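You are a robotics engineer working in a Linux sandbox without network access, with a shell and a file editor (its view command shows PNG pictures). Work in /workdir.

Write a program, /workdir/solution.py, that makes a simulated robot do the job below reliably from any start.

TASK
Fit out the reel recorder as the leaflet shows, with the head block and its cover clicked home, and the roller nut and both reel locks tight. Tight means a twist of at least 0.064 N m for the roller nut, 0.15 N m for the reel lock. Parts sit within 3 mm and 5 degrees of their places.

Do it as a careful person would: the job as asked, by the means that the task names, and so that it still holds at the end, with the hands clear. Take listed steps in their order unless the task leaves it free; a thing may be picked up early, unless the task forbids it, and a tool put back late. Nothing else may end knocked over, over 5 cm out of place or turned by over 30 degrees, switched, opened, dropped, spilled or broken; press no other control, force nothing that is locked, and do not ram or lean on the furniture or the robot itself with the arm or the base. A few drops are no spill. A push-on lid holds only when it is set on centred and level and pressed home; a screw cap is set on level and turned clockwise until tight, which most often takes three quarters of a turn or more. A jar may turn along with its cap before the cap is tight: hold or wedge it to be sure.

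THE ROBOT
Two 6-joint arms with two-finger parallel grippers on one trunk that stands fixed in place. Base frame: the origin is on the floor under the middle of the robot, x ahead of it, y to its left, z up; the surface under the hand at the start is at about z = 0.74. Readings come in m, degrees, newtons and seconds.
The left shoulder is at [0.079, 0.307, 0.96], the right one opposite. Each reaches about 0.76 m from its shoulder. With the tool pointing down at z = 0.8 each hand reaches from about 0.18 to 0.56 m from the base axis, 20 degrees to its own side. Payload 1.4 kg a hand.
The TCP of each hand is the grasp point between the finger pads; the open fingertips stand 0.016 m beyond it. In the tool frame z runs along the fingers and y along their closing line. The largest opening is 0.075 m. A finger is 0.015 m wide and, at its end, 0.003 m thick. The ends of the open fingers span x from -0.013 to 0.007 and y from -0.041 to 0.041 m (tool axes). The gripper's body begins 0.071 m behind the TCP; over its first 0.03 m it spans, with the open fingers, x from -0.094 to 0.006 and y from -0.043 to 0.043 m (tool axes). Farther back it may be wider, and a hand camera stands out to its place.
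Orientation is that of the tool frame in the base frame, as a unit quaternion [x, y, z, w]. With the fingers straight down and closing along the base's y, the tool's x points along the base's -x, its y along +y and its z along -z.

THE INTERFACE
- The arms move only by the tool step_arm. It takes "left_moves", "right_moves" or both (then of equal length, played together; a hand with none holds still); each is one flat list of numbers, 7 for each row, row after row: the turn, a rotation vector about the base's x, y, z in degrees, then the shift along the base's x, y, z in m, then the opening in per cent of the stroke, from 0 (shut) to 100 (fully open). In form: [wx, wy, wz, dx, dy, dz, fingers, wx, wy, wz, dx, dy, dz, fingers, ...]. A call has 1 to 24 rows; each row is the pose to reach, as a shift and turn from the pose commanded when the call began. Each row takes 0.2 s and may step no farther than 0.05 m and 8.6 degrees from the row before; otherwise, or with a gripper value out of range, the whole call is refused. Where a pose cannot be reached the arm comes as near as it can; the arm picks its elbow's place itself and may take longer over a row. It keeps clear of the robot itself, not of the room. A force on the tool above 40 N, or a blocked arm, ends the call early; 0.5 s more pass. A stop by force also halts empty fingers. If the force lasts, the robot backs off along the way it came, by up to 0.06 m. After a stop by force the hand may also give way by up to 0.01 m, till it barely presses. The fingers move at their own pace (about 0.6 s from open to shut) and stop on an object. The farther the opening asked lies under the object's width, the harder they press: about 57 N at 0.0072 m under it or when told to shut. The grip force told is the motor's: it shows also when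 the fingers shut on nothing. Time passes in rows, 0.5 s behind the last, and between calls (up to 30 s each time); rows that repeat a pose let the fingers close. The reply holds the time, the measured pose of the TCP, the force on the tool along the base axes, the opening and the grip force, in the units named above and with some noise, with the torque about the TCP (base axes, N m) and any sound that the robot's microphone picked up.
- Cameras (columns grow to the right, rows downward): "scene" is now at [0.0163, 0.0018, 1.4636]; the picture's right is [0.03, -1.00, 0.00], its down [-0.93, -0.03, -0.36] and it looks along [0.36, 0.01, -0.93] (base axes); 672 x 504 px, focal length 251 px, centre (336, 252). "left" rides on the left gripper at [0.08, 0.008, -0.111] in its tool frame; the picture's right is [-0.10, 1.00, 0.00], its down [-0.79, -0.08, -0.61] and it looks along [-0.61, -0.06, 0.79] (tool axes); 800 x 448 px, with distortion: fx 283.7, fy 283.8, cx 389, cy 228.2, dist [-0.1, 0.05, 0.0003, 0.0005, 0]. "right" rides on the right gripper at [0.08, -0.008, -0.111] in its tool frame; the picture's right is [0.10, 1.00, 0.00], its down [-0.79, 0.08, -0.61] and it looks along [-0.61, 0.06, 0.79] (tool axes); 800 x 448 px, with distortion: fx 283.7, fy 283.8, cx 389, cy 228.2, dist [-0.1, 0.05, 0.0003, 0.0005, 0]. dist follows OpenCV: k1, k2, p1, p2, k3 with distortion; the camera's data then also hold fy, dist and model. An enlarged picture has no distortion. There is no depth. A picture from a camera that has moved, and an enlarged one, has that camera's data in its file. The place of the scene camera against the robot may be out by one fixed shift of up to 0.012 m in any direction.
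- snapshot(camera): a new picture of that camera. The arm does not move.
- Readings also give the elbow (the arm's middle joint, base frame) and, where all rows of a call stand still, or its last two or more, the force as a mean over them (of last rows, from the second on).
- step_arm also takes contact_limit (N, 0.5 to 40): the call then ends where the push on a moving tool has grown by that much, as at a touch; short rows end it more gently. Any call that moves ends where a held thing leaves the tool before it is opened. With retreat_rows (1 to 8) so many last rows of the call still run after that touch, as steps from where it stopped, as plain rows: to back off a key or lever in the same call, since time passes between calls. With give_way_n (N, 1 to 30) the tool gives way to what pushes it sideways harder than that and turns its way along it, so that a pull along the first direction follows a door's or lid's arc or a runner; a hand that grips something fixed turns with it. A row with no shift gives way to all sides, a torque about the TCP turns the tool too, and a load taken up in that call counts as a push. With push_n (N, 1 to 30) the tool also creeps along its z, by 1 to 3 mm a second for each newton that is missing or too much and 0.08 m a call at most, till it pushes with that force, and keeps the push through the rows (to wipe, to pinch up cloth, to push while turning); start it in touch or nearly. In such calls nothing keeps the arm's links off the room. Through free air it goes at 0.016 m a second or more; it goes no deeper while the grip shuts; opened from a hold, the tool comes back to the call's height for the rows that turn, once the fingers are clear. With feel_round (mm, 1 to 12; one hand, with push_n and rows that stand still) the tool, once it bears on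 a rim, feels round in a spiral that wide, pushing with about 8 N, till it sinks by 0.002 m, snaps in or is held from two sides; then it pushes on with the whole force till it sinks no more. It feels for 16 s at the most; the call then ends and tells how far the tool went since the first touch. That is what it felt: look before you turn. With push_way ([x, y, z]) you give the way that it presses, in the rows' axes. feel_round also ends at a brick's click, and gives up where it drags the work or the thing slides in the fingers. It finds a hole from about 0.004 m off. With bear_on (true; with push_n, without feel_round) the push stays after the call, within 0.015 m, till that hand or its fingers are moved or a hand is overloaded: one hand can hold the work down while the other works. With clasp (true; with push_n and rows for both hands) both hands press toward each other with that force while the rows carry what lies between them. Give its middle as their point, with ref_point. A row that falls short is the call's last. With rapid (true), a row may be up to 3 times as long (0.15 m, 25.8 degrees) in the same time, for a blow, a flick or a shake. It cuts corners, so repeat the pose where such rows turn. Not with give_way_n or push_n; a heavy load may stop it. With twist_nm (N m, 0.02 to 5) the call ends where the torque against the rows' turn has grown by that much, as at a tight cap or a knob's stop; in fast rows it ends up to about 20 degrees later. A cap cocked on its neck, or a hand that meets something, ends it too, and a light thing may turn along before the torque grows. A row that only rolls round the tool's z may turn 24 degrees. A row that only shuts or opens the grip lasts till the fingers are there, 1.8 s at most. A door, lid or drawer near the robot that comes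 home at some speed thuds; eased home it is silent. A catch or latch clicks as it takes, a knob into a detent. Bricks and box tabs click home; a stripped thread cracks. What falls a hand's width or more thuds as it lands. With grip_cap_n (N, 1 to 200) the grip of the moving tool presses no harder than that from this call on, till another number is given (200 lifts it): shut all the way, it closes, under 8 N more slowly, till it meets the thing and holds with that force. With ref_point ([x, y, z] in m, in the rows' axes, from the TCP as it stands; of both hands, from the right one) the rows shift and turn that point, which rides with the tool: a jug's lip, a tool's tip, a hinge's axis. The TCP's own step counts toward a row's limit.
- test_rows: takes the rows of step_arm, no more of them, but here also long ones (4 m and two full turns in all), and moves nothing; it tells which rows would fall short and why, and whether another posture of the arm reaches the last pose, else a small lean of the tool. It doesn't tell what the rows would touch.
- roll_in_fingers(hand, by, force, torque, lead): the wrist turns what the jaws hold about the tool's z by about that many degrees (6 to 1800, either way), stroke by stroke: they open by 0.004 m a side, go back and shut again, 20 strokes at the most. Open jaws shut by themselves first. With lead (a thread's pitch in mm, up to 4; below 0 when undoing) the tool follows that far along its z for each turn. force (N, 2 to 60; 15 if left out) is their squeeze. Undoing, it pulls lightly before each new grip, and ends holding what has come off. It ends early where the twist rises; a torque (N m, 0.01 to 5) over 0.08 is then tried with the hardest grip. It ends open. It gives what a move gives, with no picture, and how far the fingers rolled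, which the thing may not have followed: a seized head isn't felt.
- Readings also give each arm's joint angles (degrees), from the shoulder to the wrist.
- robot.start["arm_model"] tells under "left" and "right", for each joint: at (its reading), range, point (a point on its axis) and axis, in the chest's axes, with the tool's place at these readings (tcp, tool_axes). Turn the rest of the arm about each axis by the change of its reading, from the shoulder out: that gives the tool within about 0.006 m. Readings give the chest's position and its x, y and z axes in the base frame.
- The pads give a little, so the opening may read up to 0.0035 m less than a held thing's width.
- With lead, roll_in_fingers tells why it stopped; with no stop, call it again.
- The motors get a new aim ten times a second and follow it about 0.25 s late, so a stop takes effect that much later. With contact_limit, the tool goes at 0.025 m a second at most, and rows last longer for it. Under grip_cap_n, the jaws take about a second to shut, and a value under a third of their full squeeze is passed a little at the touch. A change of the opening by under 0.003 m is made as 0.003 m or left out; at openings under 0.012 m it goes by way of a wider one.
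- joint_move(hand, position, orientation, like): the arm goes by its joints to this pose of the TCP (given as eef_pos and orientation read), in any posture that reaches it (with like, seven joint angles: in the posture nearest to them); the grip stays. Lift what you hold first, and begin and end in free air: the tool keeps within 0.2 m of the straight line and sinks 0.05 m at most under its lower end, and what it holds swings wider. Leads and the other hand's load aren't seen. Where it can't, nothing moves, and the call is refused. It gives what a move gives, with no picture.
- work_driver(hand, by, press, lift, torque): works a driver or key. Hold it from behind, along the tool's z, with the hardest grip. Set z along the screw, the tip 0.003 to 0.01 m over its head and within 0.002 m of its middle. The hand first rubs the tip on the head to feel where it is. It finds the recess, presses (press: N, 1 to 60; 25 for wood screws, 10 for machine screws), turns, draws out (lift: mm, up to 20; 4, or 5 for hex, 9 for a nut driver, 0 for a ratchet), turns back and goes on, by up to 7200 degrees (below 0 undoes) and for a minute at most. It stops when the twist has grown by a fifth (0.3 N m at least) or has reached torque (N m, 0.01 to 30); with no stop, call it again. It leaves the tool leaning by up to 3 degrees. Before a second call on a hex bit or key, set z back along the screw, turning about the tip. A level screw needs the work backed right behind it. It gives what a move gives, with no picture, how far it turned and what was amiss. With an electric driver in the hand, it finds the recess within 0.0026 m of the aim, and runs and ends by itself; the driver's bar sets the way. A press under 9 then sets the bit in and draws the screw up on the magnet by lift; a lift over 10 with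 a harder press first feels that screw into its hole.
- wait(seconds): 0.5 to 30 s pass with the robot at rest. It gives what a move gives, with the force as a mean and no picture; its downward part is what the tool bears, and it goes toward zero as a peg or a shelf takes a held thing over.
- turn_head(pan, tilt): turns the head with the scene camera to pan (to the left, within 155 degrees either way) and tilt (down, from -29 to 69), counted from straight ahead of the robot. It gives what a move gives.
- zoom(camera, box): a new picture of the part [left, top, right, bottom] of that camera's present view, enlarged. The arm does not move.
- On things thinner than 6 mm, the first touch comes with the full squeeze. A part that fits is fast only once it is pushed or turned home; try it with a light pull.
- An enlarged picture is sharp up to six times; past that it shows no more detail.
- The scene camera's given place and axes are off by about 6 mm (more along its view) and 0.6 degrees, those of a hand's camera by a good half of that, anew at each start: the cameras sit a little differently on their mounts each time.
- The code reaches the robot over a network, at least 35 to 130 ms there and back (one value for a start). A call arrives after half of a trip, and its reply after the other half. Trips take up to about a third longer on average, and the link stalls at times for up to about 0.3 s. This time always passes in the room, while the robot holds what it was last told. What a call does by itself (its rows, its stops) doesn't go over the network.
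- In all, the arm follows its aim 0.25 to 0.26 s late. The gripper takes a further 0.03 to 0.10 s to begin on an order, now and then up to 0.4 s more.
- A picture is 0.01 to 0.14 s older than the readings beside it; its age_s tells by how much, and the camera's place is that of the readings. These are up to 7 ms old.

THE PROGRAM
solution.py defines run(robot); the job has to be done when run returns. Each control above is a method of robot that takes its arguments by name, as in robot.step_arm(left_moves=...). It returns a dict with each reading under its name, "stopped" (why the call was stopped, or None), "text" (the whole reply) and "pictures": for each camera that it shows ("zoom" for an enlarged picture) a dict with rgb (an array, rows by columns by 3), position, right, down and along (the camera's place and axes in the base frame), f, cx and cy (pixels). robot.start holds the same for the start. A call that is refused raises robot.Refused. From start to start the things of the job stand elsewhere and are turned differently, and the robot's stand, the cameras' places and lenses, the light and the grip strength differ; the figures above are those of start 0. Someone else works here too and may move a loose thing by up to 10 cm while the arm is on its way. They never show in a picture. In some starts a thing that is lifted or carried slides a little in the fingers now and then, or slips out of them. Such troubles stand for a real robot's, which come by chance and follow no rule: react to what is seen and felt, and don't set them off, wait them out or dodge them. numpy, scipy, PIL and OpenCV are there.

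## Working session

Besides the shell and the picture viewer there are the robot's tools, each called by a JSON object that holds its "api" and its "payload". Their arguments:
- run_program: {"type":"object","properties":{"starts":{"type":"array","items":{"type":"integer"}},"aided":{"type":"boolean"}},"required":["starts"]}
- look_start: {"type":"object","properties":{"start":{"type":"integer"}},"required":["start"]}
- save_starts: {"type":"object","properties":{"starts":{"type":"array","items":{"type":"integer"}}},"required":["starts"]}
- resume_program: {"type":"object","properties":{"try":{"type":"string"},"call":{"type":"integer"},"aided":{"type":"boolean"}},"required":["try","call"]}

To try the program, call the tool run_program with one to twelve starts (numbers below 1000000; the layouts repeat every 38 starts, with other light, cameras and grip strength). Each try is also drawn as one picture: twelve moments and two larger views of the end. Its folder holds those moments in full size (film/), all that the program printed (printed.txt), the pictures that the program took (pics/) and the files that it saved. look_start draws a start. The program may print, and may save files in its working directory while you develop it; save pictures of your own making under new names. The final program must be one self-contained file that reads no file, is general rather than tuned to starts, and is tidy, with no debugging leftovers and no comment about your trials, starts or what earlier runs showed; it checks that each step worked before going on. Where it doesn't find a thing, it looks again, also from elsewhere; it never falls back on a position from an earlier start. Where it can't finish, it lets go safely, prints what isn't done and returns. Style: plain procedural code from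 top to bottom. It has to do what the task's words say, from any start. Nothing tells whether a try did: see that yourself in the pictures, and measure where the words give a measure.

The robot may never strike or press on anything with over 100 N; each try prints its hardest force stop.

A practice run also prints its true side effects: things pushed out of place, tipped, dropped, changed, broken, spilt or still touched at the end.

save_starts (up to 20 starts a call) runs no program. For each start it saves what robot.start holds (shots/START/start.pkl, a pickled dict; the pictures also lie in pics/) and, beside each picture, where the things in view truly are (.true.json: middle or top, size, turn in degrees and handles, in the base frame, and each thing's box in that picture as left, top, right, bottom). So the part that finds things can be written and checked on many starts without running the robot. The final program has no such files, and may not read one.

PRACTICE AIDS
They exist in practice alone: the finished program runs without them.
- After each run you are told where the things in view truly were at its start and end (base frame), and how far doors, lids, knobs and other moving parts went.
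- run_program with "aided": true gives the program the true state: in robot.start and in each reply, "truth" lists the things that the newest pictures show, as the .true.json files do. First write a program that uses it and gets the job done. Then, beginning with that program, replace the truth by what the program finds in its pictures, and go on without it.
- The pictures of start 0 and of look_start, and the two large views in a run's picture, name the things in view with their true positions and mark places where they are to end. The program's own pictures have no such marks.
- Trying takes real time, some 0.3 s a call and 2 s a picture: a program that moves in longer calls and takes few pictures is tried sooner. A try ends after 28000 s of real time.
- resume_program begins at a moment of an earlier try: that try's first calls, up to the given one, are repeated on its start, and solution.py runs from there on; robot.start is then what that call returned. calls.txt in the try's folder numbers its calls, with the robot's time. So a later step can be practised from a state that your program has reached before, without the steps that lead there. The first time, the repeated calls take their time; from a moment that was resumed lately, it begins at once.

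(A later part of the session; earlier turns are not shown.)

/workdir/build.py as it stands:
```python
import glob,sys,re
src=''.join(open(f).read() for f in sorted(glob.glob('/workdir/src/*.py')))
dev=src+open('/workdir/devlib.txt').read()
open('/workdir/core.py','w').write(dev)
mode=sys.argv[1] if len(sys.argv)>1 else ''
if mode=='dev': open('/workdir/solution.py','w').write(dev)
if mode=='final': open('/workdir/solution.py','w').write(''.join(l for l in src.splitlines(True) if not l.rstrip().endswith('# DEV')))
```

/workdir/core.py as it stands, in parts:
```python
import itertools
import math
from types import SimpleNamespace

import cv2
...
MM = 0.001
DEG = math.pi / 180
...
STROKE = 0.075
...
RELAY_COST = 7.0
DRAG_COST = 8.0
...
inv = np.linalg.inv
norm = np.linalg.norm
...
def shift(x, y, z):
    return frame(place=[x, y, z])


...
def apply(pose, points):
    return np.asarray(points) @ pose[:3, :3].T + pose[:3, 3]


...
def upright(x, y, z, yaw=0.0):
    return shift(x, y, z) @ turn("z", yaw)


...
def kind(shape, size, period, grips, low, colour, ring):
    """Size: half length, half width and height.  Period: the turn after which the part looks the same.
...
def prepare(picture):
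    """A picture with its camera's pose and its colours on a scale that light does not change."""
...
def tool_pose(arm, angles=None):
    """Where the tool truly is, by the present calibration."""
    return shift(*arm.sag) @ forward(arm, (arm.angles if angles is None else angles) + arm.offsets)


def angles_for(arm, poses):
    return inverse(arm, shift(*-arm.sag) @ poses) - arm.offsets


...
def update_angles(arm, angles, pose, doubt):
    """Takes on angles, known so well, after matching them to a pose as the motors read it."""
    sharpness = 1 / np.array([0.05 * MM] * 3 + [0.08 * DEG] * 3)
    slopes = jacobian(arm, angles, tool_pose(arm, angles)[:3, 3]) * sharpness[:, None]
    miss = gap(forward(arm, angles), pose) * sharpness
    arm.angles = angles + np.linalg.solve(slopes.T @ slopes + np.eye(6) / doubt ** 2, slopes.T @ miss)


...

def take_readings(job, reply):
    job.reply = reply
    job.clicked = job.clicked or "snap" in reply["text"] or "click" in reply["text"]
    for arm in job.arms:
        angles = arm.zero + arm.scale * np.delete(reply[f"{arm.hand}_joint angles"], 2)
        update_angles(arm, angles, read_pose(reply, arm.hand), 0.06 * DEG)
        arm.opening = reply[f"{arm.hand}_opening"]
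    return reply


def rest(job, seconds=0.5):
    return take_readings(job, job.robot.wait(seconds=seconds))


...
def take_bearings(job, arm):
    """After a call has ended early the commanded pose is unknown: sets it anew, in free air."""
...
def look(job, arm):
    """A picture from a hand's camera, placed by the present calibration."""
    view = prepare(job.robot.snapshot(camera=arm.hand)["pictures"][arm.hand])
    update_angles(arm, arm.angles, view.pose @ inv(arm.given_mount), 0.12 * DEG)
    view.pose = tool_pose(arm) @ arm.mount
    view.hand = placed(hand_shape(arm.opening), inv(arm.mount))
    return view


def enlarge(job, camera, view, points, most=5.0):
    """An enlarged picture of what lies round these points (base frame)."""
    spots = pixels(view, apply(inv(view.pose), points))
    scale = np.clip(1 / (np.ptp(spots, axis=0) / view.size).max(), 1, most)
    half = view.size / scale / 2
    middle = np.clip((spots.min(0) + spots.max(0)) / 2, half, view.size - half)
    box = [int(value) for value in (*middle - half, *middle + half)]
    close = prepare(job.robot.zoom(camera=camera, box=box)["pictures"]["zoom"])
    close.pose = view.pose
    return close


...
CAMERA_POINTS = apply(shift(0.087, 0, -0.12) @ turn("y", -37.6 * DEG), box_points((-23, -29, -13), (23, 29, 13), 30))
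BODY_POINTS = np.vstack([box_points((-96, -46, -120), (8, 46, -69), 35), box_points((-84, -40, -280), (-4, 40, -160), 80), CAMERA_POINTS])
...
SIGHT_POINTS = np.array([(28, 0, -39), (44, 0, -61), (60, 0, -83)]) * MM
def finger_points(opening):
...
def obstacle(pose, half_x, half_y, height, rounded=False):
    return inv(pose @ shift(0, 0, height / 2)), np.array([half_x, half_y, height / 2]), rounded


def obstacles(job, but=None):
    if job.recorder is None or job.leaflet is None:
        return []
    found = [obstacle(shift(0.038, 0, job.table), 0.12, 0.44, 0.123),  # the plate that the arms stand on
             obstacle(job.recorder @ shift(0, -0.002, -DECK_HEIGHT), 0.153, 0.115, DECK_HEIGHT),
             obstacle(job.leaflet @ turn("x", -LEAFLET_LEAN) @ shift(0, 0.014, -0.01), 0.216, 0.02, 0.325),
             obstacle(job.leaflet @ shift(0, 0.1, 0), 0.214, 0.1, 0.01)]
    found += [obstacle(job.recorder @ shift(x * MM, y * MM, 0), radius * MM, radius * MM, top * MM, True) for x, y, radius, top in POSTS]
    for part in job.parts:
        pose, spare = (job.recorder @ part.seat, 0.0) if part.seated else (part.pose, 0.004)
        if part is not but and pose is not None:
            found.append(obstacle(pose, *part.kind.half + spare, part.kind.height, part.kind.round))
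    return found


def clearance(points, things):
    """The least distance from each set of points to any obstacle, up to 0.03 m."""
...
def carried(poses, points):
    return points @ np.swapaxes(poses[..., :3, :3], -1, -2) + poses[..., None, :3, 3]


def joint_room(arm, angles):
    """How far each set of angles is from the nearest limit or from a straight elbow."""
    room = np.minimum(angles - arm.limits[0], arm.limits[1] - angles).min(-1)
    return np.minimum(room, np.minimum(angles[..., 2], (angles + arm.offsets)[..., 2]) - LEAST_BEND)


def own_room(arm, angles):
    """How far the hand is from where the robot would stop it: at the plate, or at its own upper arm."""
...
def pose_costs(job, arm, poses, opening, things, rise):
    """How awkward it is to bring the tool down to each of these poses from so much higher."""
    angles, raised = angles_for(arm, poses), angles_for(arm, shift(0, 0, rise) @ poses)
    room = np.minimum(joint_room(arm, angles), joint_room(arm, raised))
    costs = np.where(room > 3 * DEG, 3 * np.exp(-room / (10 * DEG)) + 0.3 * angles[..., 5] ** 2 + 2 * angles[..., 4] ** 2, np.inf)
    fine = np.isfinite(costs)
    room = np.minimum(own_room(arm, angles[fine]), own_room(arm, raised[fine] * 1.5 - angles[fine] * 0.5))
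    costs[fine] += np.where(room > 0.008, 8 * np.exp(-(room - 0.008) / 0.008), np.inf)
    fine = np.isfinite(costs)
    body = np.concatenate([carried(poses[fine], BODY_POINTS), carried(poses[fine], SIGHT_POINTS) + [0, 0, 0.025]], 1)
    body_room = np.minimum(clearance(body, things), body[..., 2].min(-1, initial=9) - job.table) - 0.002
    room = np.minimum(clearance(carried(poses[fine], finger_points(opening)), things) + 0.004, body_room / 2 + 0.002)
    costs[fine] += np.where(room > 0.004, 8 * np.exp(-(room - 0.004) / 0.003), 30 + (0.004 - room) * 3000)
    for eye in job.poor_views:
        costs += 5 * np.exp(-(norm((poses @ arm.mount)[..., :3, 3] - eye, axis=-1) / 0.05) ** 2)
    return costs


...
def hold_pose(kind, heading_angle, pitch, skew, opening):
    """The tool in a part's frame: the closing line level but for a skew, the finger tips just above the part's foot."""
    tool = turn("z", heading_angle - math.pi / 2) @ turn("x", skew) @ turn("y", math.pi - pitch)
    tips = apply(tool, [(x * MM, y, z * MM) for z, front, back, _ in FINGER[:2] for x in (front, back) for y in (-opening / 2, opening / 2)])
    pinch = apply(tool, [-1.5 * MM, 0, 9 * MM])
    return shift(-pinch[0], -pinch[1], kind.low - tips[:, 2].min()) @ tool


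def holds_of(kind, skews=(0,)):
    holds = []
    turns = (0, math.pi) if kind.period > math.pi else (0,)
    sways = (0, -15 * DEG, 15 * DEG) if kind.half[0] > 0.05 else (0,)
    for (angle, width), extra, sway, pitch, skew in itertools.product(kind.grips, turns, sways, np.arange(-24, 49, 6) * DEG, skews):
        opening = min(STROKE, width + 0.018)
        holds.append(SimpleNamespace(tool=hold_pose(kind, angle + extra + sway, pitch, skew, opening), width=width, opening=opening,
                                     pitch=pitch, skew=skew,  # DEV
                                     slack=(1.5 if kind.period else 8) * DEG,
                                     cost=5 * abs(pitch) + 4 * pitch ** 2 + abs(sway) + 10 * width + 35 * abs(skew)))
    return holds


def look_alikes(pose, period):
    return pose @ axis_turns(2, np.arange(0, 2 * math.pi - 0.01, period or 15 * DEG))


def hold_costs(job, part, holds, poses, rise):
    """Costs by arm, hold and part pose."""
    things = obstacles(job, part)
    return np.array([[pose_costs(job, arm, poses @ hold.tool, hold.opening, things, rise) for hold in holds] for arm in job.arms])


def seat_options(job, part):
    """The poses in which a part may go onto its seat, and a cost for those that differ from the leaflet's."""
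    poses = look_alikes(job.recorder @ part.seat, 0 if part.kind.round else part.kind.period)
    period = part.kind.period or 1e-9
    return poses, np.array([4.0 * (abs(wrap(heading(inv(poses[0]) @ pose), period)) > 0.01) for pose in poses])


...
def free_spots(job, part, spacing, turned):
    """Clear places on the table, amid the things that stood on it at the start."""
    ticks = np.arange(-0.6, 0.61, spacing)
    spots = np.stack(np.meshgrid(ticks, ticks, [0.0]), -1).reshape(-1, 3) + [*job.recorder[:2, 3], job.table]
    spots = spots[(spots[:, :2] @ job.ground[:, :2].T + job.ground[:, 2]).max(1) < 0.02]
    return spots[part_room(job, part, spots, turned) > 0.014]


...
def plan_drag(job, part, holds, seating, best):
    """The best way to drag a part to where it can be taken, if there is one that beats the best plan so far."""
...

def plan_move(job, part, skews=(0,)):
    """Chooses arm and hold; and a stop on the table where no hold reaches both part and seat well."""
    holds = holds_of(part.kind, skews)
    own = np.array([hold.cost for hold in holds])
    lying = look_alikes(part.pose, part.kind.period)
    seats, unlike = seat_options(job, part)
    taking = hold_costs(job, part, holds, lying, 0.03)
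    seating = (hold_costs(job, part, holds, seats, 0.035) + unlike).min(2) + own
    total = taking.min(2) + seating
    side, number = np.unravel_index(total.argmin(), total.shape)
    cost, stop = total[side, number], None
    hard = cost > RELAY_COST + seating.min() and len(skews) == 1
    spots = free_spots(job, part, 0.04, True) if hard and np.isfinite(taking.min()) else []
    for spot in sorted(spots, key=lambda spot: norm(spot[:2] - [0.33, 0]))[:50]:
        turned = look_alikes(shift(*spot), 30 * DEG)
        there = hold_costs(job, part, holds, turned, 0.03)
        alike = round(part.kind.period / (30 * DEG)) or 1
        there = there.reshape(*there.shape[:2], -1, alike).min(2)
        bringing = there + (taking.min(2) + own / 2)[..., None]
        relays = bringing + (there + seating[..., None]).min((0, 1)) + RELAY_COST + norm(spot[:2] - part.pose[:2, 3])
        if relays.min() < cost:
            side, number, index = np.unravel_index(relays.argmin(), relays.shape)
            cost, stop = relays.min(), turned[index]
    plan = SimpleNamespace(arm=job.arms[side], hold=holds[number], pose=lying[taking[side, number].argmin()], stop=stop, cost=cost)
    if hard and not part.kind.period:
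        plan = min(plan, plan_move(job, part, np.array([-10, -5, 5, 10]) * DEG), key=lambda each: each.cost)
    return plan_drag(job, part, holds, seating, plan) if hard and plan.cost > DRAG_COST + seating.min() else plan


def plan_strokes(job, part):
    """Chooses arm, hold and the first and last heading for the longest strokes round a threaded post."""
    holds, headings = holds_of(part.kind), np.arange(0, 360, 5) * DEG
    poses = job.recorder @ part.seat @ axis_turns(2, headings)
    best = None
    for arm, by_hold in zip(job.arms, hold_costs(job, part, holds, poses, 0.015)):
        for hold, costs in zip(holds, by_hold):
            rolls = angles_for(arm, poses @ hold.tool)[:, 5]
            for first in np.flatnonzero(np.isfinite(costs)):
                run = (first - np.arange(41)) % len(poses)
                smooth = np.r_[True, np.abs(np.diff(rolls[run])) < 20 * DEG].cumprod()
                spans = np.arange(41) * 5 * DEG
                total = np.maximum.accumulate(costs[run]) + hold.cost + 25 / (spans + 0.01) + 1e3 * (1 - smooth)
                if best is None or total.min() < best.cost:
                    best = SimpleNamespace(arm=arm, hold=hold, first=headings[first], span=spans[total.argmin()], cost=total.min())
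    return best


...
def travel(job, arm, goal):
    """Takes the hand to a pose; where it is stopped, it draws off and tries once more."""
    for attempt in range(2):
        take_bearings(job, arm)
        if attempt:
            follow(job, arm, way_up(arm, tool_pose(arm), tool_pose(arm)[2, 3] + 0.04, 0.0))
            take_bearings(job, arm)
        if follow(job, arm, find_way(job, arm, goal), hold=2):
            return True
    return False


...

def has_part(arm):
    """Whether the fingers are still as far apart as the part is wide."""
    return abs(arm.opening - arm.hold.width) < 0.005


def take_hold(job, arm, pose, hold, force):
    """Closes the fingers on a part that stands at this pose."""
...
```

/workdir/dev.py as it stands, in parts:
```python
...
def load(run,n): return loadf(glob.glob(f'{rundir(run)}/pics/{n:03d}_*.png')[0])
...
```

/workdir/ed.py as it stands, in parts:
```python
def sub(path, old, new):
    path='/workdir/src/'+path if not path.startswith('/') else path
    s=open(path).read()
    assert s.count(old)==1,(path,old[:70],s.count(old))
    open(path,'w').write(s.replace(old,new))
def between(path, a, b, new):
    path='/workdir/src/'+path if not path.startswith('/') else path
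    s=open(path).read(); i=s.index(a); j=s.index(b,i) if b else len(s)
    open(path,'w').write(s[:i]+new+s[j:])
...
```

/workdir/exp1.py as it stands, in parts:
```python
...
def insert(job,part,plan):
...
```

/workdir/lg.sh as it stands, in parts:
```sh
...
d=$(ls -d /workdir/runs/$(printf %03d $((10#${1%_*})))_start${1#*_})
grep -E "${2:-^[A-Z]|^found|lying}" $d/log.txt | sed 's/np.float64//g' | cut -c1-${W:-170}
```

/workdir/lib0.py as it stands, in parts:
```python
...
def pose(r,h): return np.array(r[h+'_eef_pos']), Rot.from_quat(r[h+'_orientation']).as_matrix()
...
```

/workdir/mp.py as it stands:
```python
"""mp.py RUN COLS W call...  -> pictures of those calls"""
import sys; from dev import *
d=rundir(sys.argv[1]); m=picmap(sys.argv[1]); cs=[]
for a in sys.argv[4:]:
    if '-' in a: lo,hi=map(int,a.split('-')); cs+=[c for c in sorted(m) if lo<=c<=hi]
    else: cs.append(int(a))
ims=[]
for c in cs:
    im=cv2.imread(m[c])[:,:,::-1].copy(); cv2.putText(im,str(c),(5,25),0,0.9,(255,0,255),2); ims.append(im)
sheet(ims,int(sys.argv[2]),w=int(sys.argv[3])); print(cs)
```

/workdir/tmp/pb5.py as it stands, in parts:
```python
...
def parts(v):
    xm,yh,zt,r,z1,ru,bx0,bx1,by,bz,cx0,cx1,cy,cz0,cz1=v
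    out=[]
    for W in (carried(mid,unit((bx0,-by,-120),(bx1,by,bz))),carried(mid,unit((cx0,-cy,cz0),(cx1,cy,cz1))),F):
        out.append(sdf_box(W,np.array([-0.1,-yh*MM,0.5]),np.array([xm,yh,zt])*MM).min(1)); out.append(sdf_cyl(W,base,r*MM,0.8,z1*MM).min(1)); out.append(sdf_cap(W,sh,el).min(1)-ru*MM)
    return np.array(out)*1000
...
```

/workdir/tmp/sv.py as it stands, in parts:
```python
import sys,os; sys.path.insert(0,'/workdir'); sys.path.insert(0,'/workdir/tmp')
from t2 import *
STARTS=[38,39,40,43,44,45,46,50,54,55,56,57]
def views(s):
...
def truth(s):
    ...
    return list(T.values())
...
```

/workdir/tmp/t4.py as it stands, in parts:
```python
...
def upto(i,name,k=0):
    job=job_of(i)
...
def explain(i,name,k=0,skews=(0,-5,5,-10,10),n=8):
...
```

```bash
cd /workdir; awk '/PLAN roller nut/{n++} n>=6' runs/020_start47/log.txt | sed 's/np.float64//g' | grep -vE 'zoom|found' | cut -c1-200 | head -70; cat tmp/t3.py
```

```text
PLAN roller nut left None 42.7 True call 595
[596 t900 l send4] p [112.66 507.7  991.37] lag [-0.44  0.08 -0.17  0.14  0.43 -0.27] F [0.7, 1.1, -0.1] op 0.0 {'grip_cap_n': 10} 
travel left 0.17 0 0.01 [-55.    34.29  88.73  59.39   7.97 -73.3 ]
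[597 t904 l send16] p [370.76 215.55 941.88] lag [-0.45  1.12 -1.22 -0.68  0.51 -1.35] F [-6.1, 0.8, -1.0] op 0.0  
[598 t908 l send15] p [207.74 -35.77 810.07] lag [ 0.12  1.36  0.21 -0.4   0.48 -0.56] F [-0.7, -0.3, 3.0] op 0.0  
  pic 253 (call 600) snapshot {'camera': 'left'}
  lying roller nut [(0.93)] 191 match 0.96 [ 0.03 -2.18  4.33  0.47 -0.06 -0.  ] z 0.7443
[602 t911 l send6] p [209.46 -36.76 788.85] lag [ 0.45  1.23  0.36 -0.62 -0.54 -0.45] F [-1.9, -0.3, 2.9] op 0.0  
  pic 255 (call 604) snapshot {'camera': 'left'}
  lying roller nut [(0.79)] 329 match 0.83 [-0.32  0.14  2.1   0.06  0.97  0.  ] z 0.7464
[606 t915 l send4] p [209.14 -37.18 782.02] lag [ 0.44  0.99  0.78 -1.05  0.56 -0.18] F [-0.4, 0.5, 2.6] op 0.0  
  settle 0 [ 1.56 -0.37  0.28 -0.39 -0.3  -0.23]
[607 t916 l send5] p [209.73 -38.01 782.07] lag [ 0.16 -0.07 -0.13 -0.05 -0.53 -0.41] F [1.0, 0.3, -0.8] op 0.0  
  settle 1 [ 0.85  0.39  0.24 -0.77  0.08 -1.41]
[608 t919 l send9] p [209.58 -36.2  775.63] lag [ 0.41  2.68  1.1  -3.    0.68  1.4 ] F [-0.2, -1.5, 12.1] op 0.0  
[609 t923 l send17] p [212.71 -70.67 783.28] lag [-0.29  3.72 -1.34 -9.63  0.9   1.4 ] F [-6.3, 12.0, 11.9] op 0.0  
[610 t927 l send16] p [219.31 -98.29 792.71] lag [ -0.99   4.1   -2.74 -18.46   1.15   1.25] F [-10.9, 22.3, 13.6] op 0.0  
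[611 t929 l send9] p [ 233.86 -115.24  834.85] lag [-0.03 -2.12  0.13 -0.38 -0.4   0.34] F [-0.9, -0.2, -3.6] op 0.0  
  pic 257 (call 613) snapshot {'camera': 'left'}
  lying roller nut [(0.0)] 142 match 0.18 [-0. -0.  0. -0.  0. -0.] z 0.74
travel left 0.17 0 0.01 [76.1  -1.71 90.91 92.02  1.07 -0.87]
[615 t935 l send19] p [456.51 271.13 961.82] lag [-0.01 -0.93 -0.12 -0.15 -0.46  0.91] F [9.3, -0.1, 2.5] op 0.0  
[616 t940 l send18] p [115.43 514.57 990.34] lag [ 0.09 -1.14  0.84 -0.45 -0.3   0.13] F [3.3, 5.9, 2.3] op 0.0  
  pic 259 (call 617) snapshot {'camera': 'scene'}
PLAN roller nut left None 42.7 True call 629
[630 t958 l send4] p [114.51 513.71 989.86] lag [-0.02 -0.89  0.49 -0.32 -0.23  0.09] F [1.1, 3.7, 3.0] op 0.0 {'grip_cap_n': 10} 
travel left 0.17 0 0.01 [-55.    34.29  88.73  59.39   7.97 -73.3 ]
[631 t962 l send15] p [372.7  226.87 943.74] lag [-0.23  0.96 -0.75 -0.94  0.57 -1.41] F [-7.1, -0.8, -1.3] op 0.0  
[632 t966 l send15] p [208.22 -36.89 811.5 ] lag [ 0.18  1.4   0.56 -0.71  0.57 -0.26] F [0.2, -0.2, 2.3] op 0.0  
  pic 272 (call 634) snapshot {'camera': 'left'}
  lying roller nut [(0.92)] 192 match 0.93 [-0.67 -2.25  5.26  0.65 -0.2  -0.  ] z 0.7453
[636 t969 l send6] p [209.72 -37.46 790.97] lag [ 0.37  1.25  0.68 -0.9  -0.51 -0.47] F [-1.1, -0.2, 2.2] op 0.0  
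  pic 274 (call 638) snapshot {'camera': 'left'}
  lying roller nut [(0.86)] 326 match 0.97 [ 0.37  0.11  1.07 -0.02  1.    0.  ] z 0.7463
[640 t972 l send5] p [209.27 -37.08 782.64] lag [ 0.41  1.33  0.39 -0.62  0.56  0.47] F [-0.4, -0.8, 3.2] op 0.0  
  settle 0 [ 1.34 -0.49 -0.42 -0.01 -0.06  0.19]
[641 t975 l send9] p [208.89 -36.38 775.31] lag [ 0.6   2.77  0.85 -2.58 -0.71 -0.47] F [-2.3, 2.2, 10.3] op 0.0  
[642 t979 l send17] p [212.69 -71.28 783.19] lag [-0.29  3.68 -1.29 -9.59  0.8   1.43] F [-7.6, 12.5, 12.0] op 0.0  
[643 t983 l send16] p [219.11 -98.18 792.81] lag [ -0.98   3.77  -2.14 -18.99   1.14   1.22] F [-11.1, 22.9, 13.3] op 0.0  
[644 t985 l send9] p [ 233.38 -114.11  834.64] lag [-0.05 -1.58 -0.95 -0.29 -0.34  0.39] F [2.3, -4.5, -2.7] op 0.0  
  pic 276 (call 646) snapshot {'camera': 'left'}
  lying roller nut [(0.0)] 143 match 0.19 [ 0. -0. -0.  0. -0. -0.] z 0.74
travel left 0.17 0 0.01 [76.1  -1.71 90.91 92.02  1.07 -0.87]
[648 t992 l send19] p [453.54 271.29 961.22] lag [ 0.02 -0.1  -1.57  0.44 -0.39  0.78] F [9.4, -0.3, 2.7] op 0.0  
[649 t996 l send18] p [116.44 513.66 991.04] lag [ 0.28 -1.05  0.9  -0.64 -0.43  0.23] F [2.8, 4.0, 2.3] op 0.0  
  pic 278 (call 650) snapshot {'camera': 'scene'}
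PLAN roller nut left None 42.7 True call 662
[663 t1014 l send4] p [115.71 512.57 990.23] lag [ 0.18 -0.95  0.59 -0.62 -0.43  0.22] F [2.3, 4.2, 1.4] op 0.0 {'grip_cap_n': 10} 
travel left 0.17 0 0.01 [-54.99  34.29  88.73  59.39   7.97 -73.3 ]
[664 t1017 l send15] p [371.43 227.71 942.22] lag [-0.42  1.2  -1.44 -0.52  0.61 -1.44] F [-6.5, 0.0, -1.8] op 0.0  
[665 t1021 l send15] p [210.04 -36.11 811.17] lag [-0.18  1.21  0.75 -0.87  0.44 -0.38] F [0.4, 0.3, 3.2] op 0.0  
  pic 291 (call 667) snapshot {'camera': 'left'}
  lying roller nut [(0.93)] 191 match 0.97 [-1.02 -2.78  4.37  0.48 -0.19 -0.  ] z 0.7444
[669 t1024 l send6] p [210.31 -38.58 789.36] lag [-0.36  1.06  0.78 -0.7  -0.64 -0.55] F [1.7, 0.9, 2.1] op 0.0  
  pic 293 (call 671) snapshot {'camera': 'left'}
  lying roller nut [(0.94)] 327 match 0.92 [-0.85 -0.19  1.52  0.38  0.2   0.  ] z 0.7459
[673 t1028 l send4] p [207.29 -38.99 782.14] lag [-0.14  1.08  0.78 -0.94  0.44 -0.29] F [1.7, 0.0, 2.6] op 0.0  
  settle 0 [ 1.55  0.45 -0.38 -0.14 -0.27 -0.11]
[674 t1029 l send5] p [209.01 -38.5  781.89] lag [-0.05 -0.13 -0.1  -0.03 -0.61 -0.78] F [0.1, 0.4, 1.0] op 0.0  
  settle 1 [-0.3  -0.1  -0.11 -0.42  0.16 -0.41]
[675 t1032 l send9] p [208.97 -36.89 775.53] lag [ 0.22  2.71  1.18 -3.06  0.65  1.03] F [-0.7, 0.8, 10.9] op 0.0  
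[676 t1036 l send17] p [212.   -69.96 783.09] lag [-0.43  3.93 -1.65 -9.55  0.83  1.37] F [-8.3, 13.5, 13.2] op 0.0  
[677 t1040 l send16] p [219.06 -99.72 792.04] lag [ -0.91   4.01  -2.47 -18.43   1.08   1.42] F [-11.2, 22.7, 13.8] op 0.0  
[678 t1042 l send9] p [ 231.28 -113.81  834.25] lag [ 0.04 -1.52 -1.2   0.25 -0.36  0.4 ] F [0.3, -0.9, -2.6] op 0.0  
  pic 295 (call 680) snapshot {'camera': 'left'}
  lying roller nut [(0.0)] 140 match 0.18 [-0. -0.  0.  0.  0. -0.] z 0.74
travel left 0.17 0 0.01 [76.1  -1.71 90.91 92.02  1.07 -0.87]
[682 t1048 l send18] p [460.6  271.24 963.94] lag [-0.17 -1.72  1.63 -0.86 -0.53  1.01] F [10.5, 1.2, 2.7] op 0.0  
[683 t1052 l send18] p [114.62 515.19 990.06] lag [-0.22 -1.24  0.87 -0.39 -0.43 -0.05] F [2.6, 4.5, 3.2] op 0.0  
  pic 297 (call 684) snapshot {'camera': 'scene'}
from sv import *
import core
core.note=lambda *a:None
def leaflet_of(i):
    f=f'/workdir/tmp/leaf{i}.npy'
    if os.path.exists(f): return np.load(f)
    if i+38 in STARTS: w=views(i+38)[0]
    else: w=prepare(pickle.load(open(f'/workdir/shots/{i}/start.pkl','rb'))['pictures']['scene'])
    rec=[t for t in alltruth(i) if t['name']=='reel recorder'][0]; R=upright(*rec['centre'][:2],0.81,rec['yaw']*DEG)
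    fit=refine([w],DECK,inv(w.pose)@R,[.02]*3+[.01,.01,.05],(),(10,8,6,4,2.5,1.5,1))
    if fit.share>0.6: w.pose=shift(*(R-w.pose@fit.pose)[:3,3])@w.pose
    L=find_leaflet(SimpleNamespace(table=0.74,recorder=R),w)
    if L is not None: np.save(f,L)
    return L
def job_of(i):
    s=pickle.load(open(f'/workdir/shots/{i}/start.pkl','rb')); job=aided_job(None,s,truth(i+38) if i+38 in STARTS else alltruth(i)); L=leaflet_of(i)
    if L is not None: job.leaflet=L
    else: print('no leaflet',i)
    return job
if __name__=='__main__':
  for i in map(int,sys.argv[1:] or range(20)):
    job=job_of(i); o=[]; t=time.time()
    for p in job.parts:
        if p.pose is None: continue
        txt=p.name.split()[-1 if p.name[0] in 'hr' and p.name!='red reel' else 0][:3]
        for k in range(3):
            pl=plan_move(job,p); txt+=f" {pl.arm.hand[0]}{pl.hold.pitch/DEG:.0f}s{pl.hold.skew/DEG:.0f}:{pl.cost:.0f}" if pl.hold else f" DRAG {pl.arm.hand[0]}{(pl.style/[DEG,DEG,DEG,MM]).round()}{(pl.stop-p.pose)[:2,3]*1000//1}:{pl.cost:.0f}"
            if pl.cost>30:
                a=min(job.arms,key=lambda a:norm(p.pose[:2,3]-a.base[:2])); d=p.pose[:2,3]-a.base[:2]; txt+=f"(r{norm(d):.3f} a{wrap(heading(p.pose)-math.atan2(d[1],d[0]),math.pi)/DEG:.0f})"
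            if pl.stop is None: break
            p.pose=pl.stop; txt+='>'
        p.pose=job.recorder@p.seat; p.seated=True; o.append(txt)
    print(i,tw(job.leaflet)[[0,1]].round(),'|'.join(o),round(time.time()-t,1))
```

```bash
cd /workdir; sed -n '444p;608,610p;676,677p' runs/020_start47/calls.txt | cut -c1-200; cat > tmp/t6.py <<'E'
import sys; sys.path.insert(0,'/workdir')
from dev import *
job=SimpleNamespace(**pickle.load(open('/workdir/runs/020_start47/job_435.pkl','rb')))
arm=job.arms[0]; things=obstacles(job,job.parts[5])
# aim approx from travel + solve with lags: find angles with given TCP and given orientation-ish
def solve(p,q0,fix):
    f=lambda q: np.r_[(tool_pose(arm,q)[:3,3]*1000-p)*10, (q[1:4].sum()-fix[0])/DEG,(q[4]-fix[1])/DEG,(q[5]-fix[2])/DEG]
    return least_squares(f,q0).x
for lab,p,q,dp,dz in (('pick',[213.1,-56.2,781.85],[-64.83,59.03,45.47,91.54,-3.77,-23.49],0,8.6),('drag',[209.58,-36.2,775.63],[-55,34.29,88.73,59.39,7.97,-73.3],0,6.4)):
    q=np.array(q)*DEG; q=solve(np.array(p),q,(q[1:4].sum()+dp*DEG,q[4],q[5])); T=shift(0.004,0.003,-dz*MM)@tool_pose(arm,q)
    print(lab,q/DEG, 'tool x',T[:3,0],'z',T[:3,2])
    X=apply(T,CAMERA_POINTS); i=np.argsort(X[:,2])[:5]; print(np.c_[CAMERA_POINTS[i],X[i]]*1000)
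    for nm,P in (('body',BODY_POINTS),('fing',finger_points(0.038 if lab=='pick' else 0))):
        X=carried(T[None],P)
        for k,t in enumerate(things):
            c=np.array([clearance(X[:,i:i+1],[t])[0] for i in range(len(P))])
            if c.min()<0.028: print('  ',nm,k,'%.1f'%(c.min()*1000),P[c.argmin()]*1000,X[0,c.argmin()]*1000)
E
python3 tmp/t6.py; python3 mp.py 20_47 2 700 604 613
```

```text
444 649.4 s step_arm
608 918.8 s step_arm
609 922.9 s step_arm
610 926.7 s step_arm
676 1035.8 s step_arm
677 1039.6 s step_arm
pick [-65.2   61.13  48.82  86.09  -3.77 -23.49] tool x [-0.71  0.67  0.2 ] z [-0.03  0.27 -0.96]
[[  97.29  -29.    -95.67  129.83  -33.57  880.29]
 [  97.29    0.    -95.67  150.15  -13.5   885.32]
 [  79.07  -29.   -109.7   143.17  -49.54  890.08]
 [  97.29   29.    -95.67  170.48    6.56  890.35]
 [  79.07    0.   -109.7   163.5   -29.47  895.11]]
   body 0 17.3 [ 97.29 -29.   -95.67] [129.83 -33.57 880.29]
   body 1 18.1 [-96.  46. -69.] [ 319.52 -104.19  828.05]
   fing 0 22.0 [  7.   -48.23 -68.  ] [ 180.02 -100.04  831.82]
   fing 1 5.5 [-64.2  41.3 -50. ] [293.07 -81.04 815.44]
drag [-55.26  38.68  90.58  53.15   7.97 -73.3 ] tool x [-0.95 -0.27  0.12] z [-0.11 -0.05 -0.99]
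[[  97.29   29.    -95.67  123.35  -27.36  875.45]
 [  97.29    0.    -95.67  131.44  -55.21  875.94]
 [  97.29  -29.    -95.67  139.53  -83.06  876.42]
 [  79.07   29.   -109.7   142.3   -21.66  887.18]
 [  79.07    0.   -109.7   150.39  -49.5   887.66]]
   body 0 12.5 [ 97.29  29.   -95.67] [123.35 -27.36 875.45]
   body 1 15.4 [-96.  46. -69.] [300.01  40.78 825.35]
   body 10 10.5 [-96.   -15.33 -69.  ] [317.11 -18.11 826.37]
   body 15 22.6 [-96. -46. -69.] [325.67 -47.55 826.88]
   body 16 22.9 [-96.  46. -69.] [300.01  40.78 825.35]
   body 17 16.0 [-96.   46.  -94.5] [302.85  42.05 850.66]
   body 18 1.5 [-96.   -15.33 -69.  ] [317.11 -18.11 826.37]
   fing 1 4.2 [-64.2 -22.3 -50. ] [286.61 -34.48 811.47]
   fing 10 20.7 [-87.42 -29.23 -68.  ] [312.69 -33.86 826.65]
   fing 17 22.5 [-87.42  29.23 -68.  ] [296.39  22.27 825.68]
   fing 18 11.7 [-87.42 -29.23 -68.  ] [312.69 -33.86 826.65]
[604, 613]
```

View /workdir/tmp/m.png

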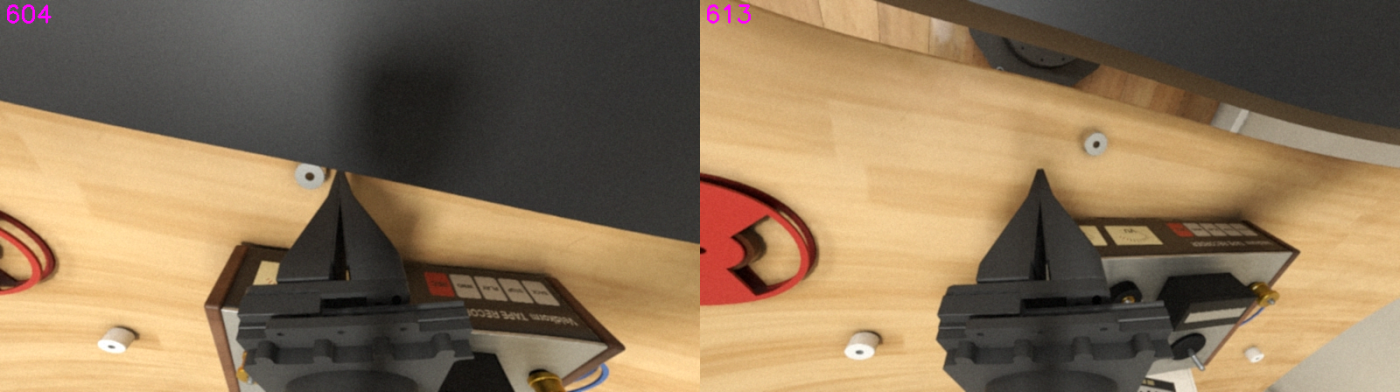

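```bash
cd /workdir; cat ed.py; cp -r src src_020; cat > tmp/e1.py <<'E'
import sys; sys.path.insert(0,'/workdir')
from ed import *
# 1 look
sub(F,'''    view = prepare(job.robot.snapshot(camera=arm.hand)["pictures"][arm.hand])
    update_angles(arm, arm.angles, view.pose @ inv(arm.given_mount), 0.12 * DEG)
''','''    view = prepare(listen(job, job.robot.snapshot(camera=arm.hand))["pictures"][arm.hand])
''')
sub(F,'''prepare(job.robot.zoom(camera=camera, box=box)["pictures"]["zoom"])''','''prepare(listen(job, job.robot.zoom(camera=camera, box=box))["pictures"]["zoom"])''')
sub(E,'''def take_readings(job, reply):
    job.reply = reply
    job.clicked = job.clicked or "snap" in reply["text"] or "click" in reply["text"]
''','''def listen(job, reply):
    job.clicked = job.clicked or re.search(r"heard:.*\\b(snap|click)", reply["text"]) is not None
    return reply


def take_readings(job, reply):
    job.reply = listen(job, reply)
''')
sub(A,'import math\n','import math\nimport re\n')
# plate
sub(G,'obstacle(shift(0.038, 0, job.table), 0.12, 0.44, 0.123),','obstacle(shift(0.04, 0, job.table), 0.12, 0.44, 0.139),')
# elbow
sub(G,'''+ 2 * angles[..., 4] ** 2, np.inf)
''','''+ 2 * angles[..., 4] ** 2, np.inf)
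    costs += 6 * np.exp(-(angles[..., 2] - 13 * DEG) / (5 * DEG))
''')
E
grep -h -o "heard[^\[]*" runs/020_*/log.txt | cut -c1-60 | sort | uniq -c | sort -rn | head; grep -h FITTED runs/020_*/log.txt | sed 's/np.float64//g' | awk '{print $4}' | sort -n | head -20 | tr '\n' ' '
```

```text
def sub(path, old, new):
    path='/workdir/src/'+path if not path.startswith('/') else path
    s=open(path).read()
    assert s.count(old)==1,(path,old[:70],s.count(old))
    open(path,'w').write(s.replace(old,new))
def between(path, a, b, new):
    path='/workdir/src/'+path if not path.startswith('/') else path
    s=open(path).read(); i=s.index(a); j=s.index(b,i) if b else len(s)
    open(path,'w').write(s[:i]+new+s[j:])
A,B,C,D,E,F,G,H,I,J='a_geometry.py b_shapes.py c_vision.py d_arm.py e_motion.py f_looking.py g_planning.py h_survey.py i_handling.py j_job.py'.split()
     20 heard: snap
      1 heard: thud stopped in row 6 (right hand): the held thing le
0.16 0.53 0.61 0.63 0.63 0.64 0.65 0.66 0.66 0.66 0.67 0.67 0.69 0.69 0.69 0.69 0.69 0.7 0.7 0.7 
```

```bash
cd /workdir; sed -i 's/heard:.\*\\\\b(snap|click)/heard:.*(snap|click)/' tmp/e1.py; python3 tmp/e1.py; cat > tmp/e2.py <<'E'
import sys; sys.path.insert(0,'/workdir')
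from ed import *
between(G,'def plan_move(','def plan_strokes(','''def seat_cost(hold):
    """A steeply pitched hand neither sees nor presses a part well."""
    return hold.cost + 20 * max(0.0, hold.pitch - 24 * DEG)


def plan_relay(job, part, holds, seating, best):
    """The best way to stand a part elsewhere on the table, to take it anew there, if that beats the best plan so far."""
    firsts = holds if part.kind.period else holds_of(part.kind, np.arange(-20, 21, 5) * DEG)
    lying = look_alikes(part.pose, part.kind.period)
    taking = hold_costs(job, part, firsts, lying, 0.03)
    costs = taking.min(2) + np.array([hold.cost for hold in firsts]) / 2 + RELAY_COST
    choices = [np.unravel_index(index, costs.shape) for index in np.argsort(costs, None)[:12]]
    choices = [choice for choice in choices if costs[choice] + seating.min() < best.cost]
    things, alike = obstacles(job, part), round(part.kind.period / (30 * DEG)) or 1
    for spot in sorted(free_spots(job, part, 0.04, True), key=lambda spot: norm(spot[:2] - [0.33, 0]))[:50 * bool(choices)]:
        turned = look_alikes(shift(*spot), 30 * DEG)
        there = hold_costs(job, part, holds, turned, 0.03)
        onward = (there.reshape(*there.shape[:2], -1, alike).min(2) + seating[..., None]).min((0, 1))
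        for side, number in choices:
            arm, hold = job.arms[side], firsts[number]
            totals = pose_costs(job, arm, turned @ hold.tool, hold.opening, things, 0.03) + np.resize(onward, len(turned))
            totals += costs[side, number] + norm(spot[:2] - part.pose[:2, 3])
            if totals.min() < best.cost:
                best = SimpleNamespace(arm=arm, hold=hold, pose=lying[taking[side, number].argmin()], stop=turned[totals.argmin()], cost=totals.min())
    return best


def plan_move(job, part):
    """Chooses arm and hold; and a stop on the table where no hold reaches both part and seat well."""
    holds, lying = holds_of(part.kind), look_alikes(part.pose, part.kind.period)
    seats, unlike = seat_options(job, part)
    taking = hold_costs(job, part, holds, lying, 0.03)
    seating = (hold_costs(job, part, holds, seats, 0.035) + unlike).min(2) + [seat_cost(hold) for hold in holds]
    total = taking.min(2) + seating
    side, number = np.unravel_index(total.argmin(), total.shape)
    plan = SimpleNamespace(arm=job.arms[side], hold=holds[number], pose=lying[taking[side, number].argmin()], stop=None, cost=total.min())
    if plan.cost > RELAY_COST + seating.min():
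        plan = plan_relay(job, part, holds, seating, plan)
    if plan.cost > DRAG_COST + seating.min():
        plan = plan_drag(job, part, holds, seating, plan)
    return plan


''')
sub(G,'''                                     pitch=pitch, skew=skew,  # DEV
                                     slack=(1.5 if kind.period else 8) * DEG,
''','''                                     pitch=pitch, slack=(1.5 if kind.period else 8) * DEG,
                                     skew=skew,  # DEV
''')
sub(G,'opening = min(STROKE, width + 0.018)','opening = min(STROKE, width + (0.013 if skew else 0.018))')
sub(G,'''    """Takes the hand to a pose; where it is stopped, it draws off and tries once more."""
    for attempt in range(2):
        take_bearings(job, arm)
        if attempt:
''','''    """Takes the hand to a pose; where it is stopped, it draws off and tries once more, unless it has lost its part."""
    for attempt in range(2):
        take_bearings(job, arm)
        if attempt:
            rest(job)
            if arm.held and not has_part(arm):
                break
''')
sub(I,'''def has_part(arm):
    """Whether the fingers are still as far apart as the part is wide."""
    return abs(arm.opening - arm.hold.width) < 0.005


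''','')
open('/workdir/src/d_arm.py','a').write('''

def has_part(arm):
    """Whether the fingers are still as far apart as the part is wide."""
    return abs(arm.opening - arm.hold.width) < 0.005
''')
E
python3 tmp/e2.py; python3 build.py; cd tmp; (for g in "0 1 2 3 4" "5 6 7 8 9" "10 11 12 13 14" "15 16 17 18 19"; do OMP_NUM_THREADS=1 python3 t3.py $g > "t3_${g%% *}.txt" 2>&1 & done; wait); cat t3_0.txt t3_5.txt t3_10.txt t3_15.txt | cut -c1-330; nproc
```

```text
0 [637.   2.] gui l0s0:2|gui r18s0:4|blo l0s0:2|cov r0s0:2|pin l18s0:4|nut r12s0:3|red r12s0:3|blu DRAG l[ 4.  0.  0. 11.][-63. -11.]:14> l0s0:4|loc l0s0:2|loc r30s0:8 42.4
1 [663. 158.] gui l0s0:2|gui r30s0:7|blo l12s0:4|cov r6s0:2|pin l18s0:4|nut r24s0:6|red r6s0:3|blu l0s0:2|loc r12s0:3|loc l36s0:11 13.1
2 [618. -19.] gui l0s0:2|gui r0s0:1|blo l0s0:2|cov r0s0:2|pin l0s0:1|nut r12s0:2|red r18s0:4|blu l12s0:3|loc l6s0:3|loc r24s0:5 4.5
3 [600. -43.] gui l24s0:5|gui r0s0:1|blo l0s0:1|cov r12s0:3|pin l0s0:1|nut r18s0:4|red r0s0:3|blu l0s0:3|loc l24s0:5|loc DRAG r[ 14. -14. 180.  11.][-101.  -17.]:16> r0s0:3 23.6
4 [652. 253.] gui l0s0:1|gui l0s0:2|blo l24s0:11> l0s0:2|cov r0s0:10> l0s0:2|pin l24s0:4|nut l18s0:8|red l12s0:3|blu l0s0:2|loc l0s0:2|loc l18s0:4 17.6
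5 [714.  76.] gui l18s0:3|gui r24s0:6|blo l30s0:12> l0s0:1|cov DRAG r[  8.   0. 180.  11.][-159.  -29.]:18> r24s0:6|pin l12s0:3|nut r6s0:2|red r0s0:12> l12s0:3|blu l18s0:4|loc l24s0:6|loc r24s0:5 74.7
6 [617. -96.] gui l30s0:13|gui l0s0:3|blo l0s0:1|cov r6s0:2|pin l24s0:4|nut r6s0:2|red r0s0:2|blu l18s0:4|loc r0s0:2|loc l0s0:2 8.5
7 [688.  45.] gui r30s0:7|gui l24s0:4|blo l36s0:11|cov r6s0:3|pin l24s0:6|nut r24s0:4|red r24s0:5|blu l0s0:3|loc l0s0:2|loc r0s0:11> l12s0:3 29.2
8 [551. 140.] gui r-24s0:17|gui l18s0:3|blo l0s0:9|cov r0s0:3|pin l12s0:3|nut r0s0:1|red r12s0:4|blu l6s0:3|loc r18s0:4|loc l6s0:3 11.8
9 [618. 111.] gui l0s0:1|gui r24s0:4|blo l18s0:11> l0s0:1|cov r6s0:2|pin l0s0:2|nut DRAG r[  0. -14. 180.  11.][  57. -169.]:44(r0.294 a44)> r0s0:2|red r30s0:8|blu l12s0:3|loc l24s0:5|loc r12s0:3 26.5
10 [605.   6.] gui l6s0:2|gui r18s0:3|blo l24s0:5|cov l36s0:15|pin l0s0:1|nut l0s0:2|red r18s0:5|blu l0s0:2|loc r18s0:5|loc l0s0:2 16.1
11 [605. 119.] gui r6s0:2|gui l12s0:3|blo l0s0:1|cov l-12s0:6|pin l0s0:2|nut r24s0:5|red r24s0:6|blu l0s0:2|loc l0s0:4|loc l12s0:3 4.4
12 [646. 191.] gui r24s0:5|gui l6s0:2|blo l0s0:2|cov r6s0:2|pin l0s0:2|nut r42s0:16> r0s0:2|red r24s0:9|blu l12s0:3|loc r24s0:7|loc l24s0:5 29.4
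13 [602.  77.] gui r-24s0:12|gui l30s0:7|blo l0s0:2|cov r0s0:1|pin l12s0:3|nut r6s0:2|red r0s0:2|blu l0s0:2|loc l0s0:3|loc r18s0:4 11.1
14 [600. -18.] gui l0s0:2|gui r0s0:3|blo l0s0:2|cov r0s0:2|pin l0s0:3|nut r30s0:7|red r24s0:5|blu l24s0:6|loc l0s0:3|loc r6s0:3 4.6
15 [645. -14.] gui r0s0:1|gui l18s0:3|blo l24s0:7|cov r36s0:11|pin l6s0:2|nut r24s0:4|red r12s0:3|blu l12s0:3|loc l6s0:3|loc l0s0:2 4.8
16 [599. 115.] gui l0s0:1|gui r0s0:2|blo l6s0:2|cov r0s0:2|pin l0s0:3|nut r0s0:1|red r18s0:4|blu l6s0:4|loc l0s0:3|loc r-24s0:13 18.9
17 [620. 157.] gui l0s0:3|gui l-6s0:4|blo l0s0:1|cov DRAG r[  8.   0. 180.  11.][-70. -32.]:17> r24s0:7|pin l6s0:2|nut r30s0:8|red l0s0:2|blu l0s0:2|loc r6s0:10> l0s0:2|loc l42s0:14> l6s0:3 59.6
18 [646.   8.] gui l12s0:3|gui r0s0:2|blo l12s0:3|cov DRAG r[  8. -14. -12.  11.][-247.  -44.]:22> r6s0:3|pin DRAG l[  0.   7. 180.  11.][-150.   12.]:20> l24s0:5|nut r12s0:2|red r30s0:8|blu r36s0:12|loc l24s0:6|loc r18s0:4 32.5
19 [665. 194.] gui l36s0:11|gui r6s0:2|blo l12s0:6|cov r30s0:8|pin l0s0:1|nut r12s0:3|red l0s0:2|blu l0s0:2|loc l18s0:5|loc r24s0:6 8.6
2
```

```bash
cd /workdir/tmp; cat > t7.py <<'E'
from t4 import *
explain(9,'roller nut',skews=range(-30,31,5),n=16)
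E
python3 t7.py
```

```text
right pitch -24 skew 15 yaw 46 cost 45.6 [ 34.  27. 129.  15. -27.  77.] own 14 tab 35 [(0, 0, 26, 30), (1, 2, 30, -3)]
left pitch -18 skew 5 yaw 41 cost 45.7 [-64.  69.  40.  90.   0. -16.] own 10 tab 53 [(0, 0, 30, 29), (1, 2, 30, -2)]
right pitch -18 skew 5 yaw 41 cost 45.9 [ 38.  26. 124.  26. -18.  87.] own 10 tab 53 [(0, 0, 30, 29), (1, 2, 30, -2)]
right pitch -24 skew 15 yaw 41 cost 46.4 [ 34.  26. 132.  11. -26.  83.] own 12 tab 35 [(0, 0, 26, 26), (1, 2, 30, 1)]
left pitch -18 skew 5 yaw 36 cost 47.6 [-65.  69.  39.  90.  -1. -12.] own 8 tab 53 [(0, 0, 30, 26), (1, 2, 30, 3)]
right pitch -18 skew 10 yaw 46 cost 47.7 [ 38.  25. 126.  22. -19.  82.] own 14 tab 50 [(0, -2, 24, 29), (1, -1, 30, -2)]
right pitch -12 skew 0 yaw 101 cost 48.0 [48. 39. 96. 55. -7. 36.] own 24 tab 68 [(0, -5, 18, 30), (1, -2, 30, -3), (9, 7, 30, 21), (10, 0, 30, 14), (15, 2, 30, 16), (18, 6, 30, 7)]
right pitch -12 skew 0 yaw 96 cost 48.0 [47. 38. 97. 53. -8. 41.] own 24 tab 68 [(0, -5, 18, 30), (1, -2, 30, -1), (9, 14, 30, 24), (10, 6, 30, 13), (15, 9, 30, 19), (18, 6, 30, 7)]
right pitch -12 skew 0 yaw 91 cost 48.0 [46. 37. 99. 52. -9. 45.] own 24 tab 68 [(0, -5, 17, 30), (1, -2, 30, -2), (9, 11, 30, 25), (10, 4, 30, 13), (15, 6, 30, 19), (18, 6, 30, 6)]
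right pitch -24 skew 15 yaw 36 cost 48.2 [ 35.  24. 135.   6. -24.  89.] own 10 tab 35 [(0, 0, 25, 21), (1, 2, 30, 5)]
left pitch -12 skew 0 yaw 91 cost 48.2 [-56.  50.  74.  63.  10. -56.] own 24 tab 68 [(0, -5, 17, 30), (1, -2, 30, -2), (9, 11, 30, 25), (10, 4, 30, 13), (15, 6, 30, 19), (18, 6, 30, 6)]
right pitch -12 skew 0 yaw 86 cost 48.3 [ 46.  37. 101.  51.  -9.  49.] own 24 tab 68 [(0, -5, 18, 30), (1, -2, 30, -5), (9, 14, 30, 28), (10, -1, 30, 5), (11, 13, 30, 26), (15, 8, 30, 23), (18, 6, 30, 5)]
left pitch -12 skew 0 yaw 96 cost 48.3 [-56.  49.  76.  61.  11. -61.] own 24 tab 68 [(0, -5, 18, 30), (1, -2, 30, -1), (9, 14, 30, 24), (10, 6, 30, 13), (15, 9, 30, 19), (18, 6, 30, 7)]
left pitch -12 skew 0 yaw 101 cost 48.3 [-55.  48.  79.  58.  11. -66.] own 24 tab 68 [(0, -5, 18, 30), (1, -2, 30, -3), (9, 7, 30, 21), (10, 0, 30, 14), (15, 2, 30, 16), (18, 6, 30, 7)]
left pitch -18 skew 10 yaw 46 cost 48.4 [-65.  71.  36.  94.  -3. -23.] own 14 tab 50 [(0, -2, 24, 29), (1, -1, 30, -2)]
left pitch -12 skew 0 yaw 86 cost 48.4 [-57.  52.  71.  65.  10. -52.] own 24 tab 68 [(0, -5, 18, 30), (1, -2, 30, -5), (9, 14, 30, 28), (10, -1, 30, 5), (11, 13, 30, 26), (15, 8, 30, 23), (18, 6, 30, 5)]
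```

```bash
cd /workdir/tmp; cat > t7.py <<'E'
from t4 import *
job,p=upto(9,'roller nut'); things=obstacles(job,p)
for yaw in (0,180,-15,15,165,195):
  for skew in (-20,-15,-10,10,15,20):
    for pitch in (0,):
      T=(upright(*p.pose[:3,3],yaw*DEG)@hold_pose(p.kind,0,pitch*DEG,skew*DEG,0.033))[None]
      if T[0,0,2]>0: continue
      for arm in job.arms:
        q=angles_for(arm,T); B=carried(T,BODY_POINTS); S=carried(T,SIGHT_POINTS)+[0,0,0.025]; Fi=carried(T,finger_points(0.033))
        if joint_room(arm,q)[0]>0: print(arm.hand,yaw,skew,pitch,'cost %.1f'%pose_costs(job,arm,T,0.033,things,0.03)[0],(q[0]/DEG).round(),'own %.0f'%(own_room(arm,q)[0]*1000),[(k,*(int(clearance(X,[t]).min()*1000) for X in (B,S,Fi))) for k,t in enumerate(things) if min(clearance(X,[t]).min() for X in (B,S,Fi))<0.015])
print(job.arms[0].limits/DEG)
E
python3 t7.py
```

```text
left 0 -20 0 cost inf [-61.  56.  60.  73.  17.  31.] own 5 [(1, 4, 30, 4)]
left 0 -15 0 cost inf [-63.  53.  65.  69.  13.  28.] own 4 [(1, 11, 30, 11)]
left 0 -10 0 cost inf [-64.  51.  69.  64.   9.  26.] own 4 []
right 180 10 0 cost inf [ 57.  35.  99.  51.  -8. -34.] own 4 [(1, 13, 30, 13)]
right 180 15 0 cost inf [ 55.  38.  95.  56. -12. -36.] own 4 [(1, 8, 30, 7)]
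right 180 20 0 cost inf [ 53.  40.  91.  61. -16. -39.] own 5 [(1, 3, 30, 2)]
left -15 -20 0 cost inf [-63.  59.  55.  79.  15.  43.] own -1 [(1, 5, 30, 6), (17, 13, 30, 30)]
left -15 -15 0 cost inf [-65.  55.  62.  73.  11.  41.] own -8 [(0, 11, 30, 13), (1, 12, 30, 12)]
left -15 -10 0 cost inf [-66.  52.  67.  67.   8.  39.] own -14 [(0, 3, 30, 6)]
left 15 -20 0 cost inf [-59.  53.  67.  66.  19.  17.] own 4 [(1, 3, 30, 6)]
right 15 -20 0 cost inf [ 44.  35. 103.  60. -10. 118.] own 4 [(1, 3, 30, 6)]
left 15 -15 0 cost inf [-61.  51.  69.  63.  15.  15.] own 4 [(1, 7, 30, 10)]
left 15 -10 0 cost inf [-63.  50.  71.  61.  10.  12.] own 3 [(1, 13, 30, 14)]
right 165 10 0 cost inf [ 55.  34. 100.  49.  -9. -21.] own 3 [(1, 12, 30, 6)]
right 165 15 0 cost inf [ 52.  36.  98.  52. -14. -23.] own 4 [(1, 7, 30, 2), (17, 14, 30, 24)]
right 165 20 0 cost inf [ 50.  38.  95.  55. -18. -26.] own 4 [(1, 3, 30, -1), (17, 14, 30, 23), (18, 13, 30, 21)]
right 195 10 0 cost inf [ 59.  35.  99.  53.  -7. -46.] own -14 [(0, 3, 30, 6)]
right 195 15 0 cost inf [ 57.  38.  94.  59. -10. -49.] own -8 [(0, 11, 30, 13), (1, 11, 30, 11)]
right 195 20 0 cost inf [ 56.  42.  89.  65. -13. -51.] own -1 [(1, 4, 30, 4)]
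[[-173.03  -87.98  -11.84  -74.14  -87.95 -117.95]
 [ 147.97  118.02  161.16  101.86   88.05  118.05]]
```

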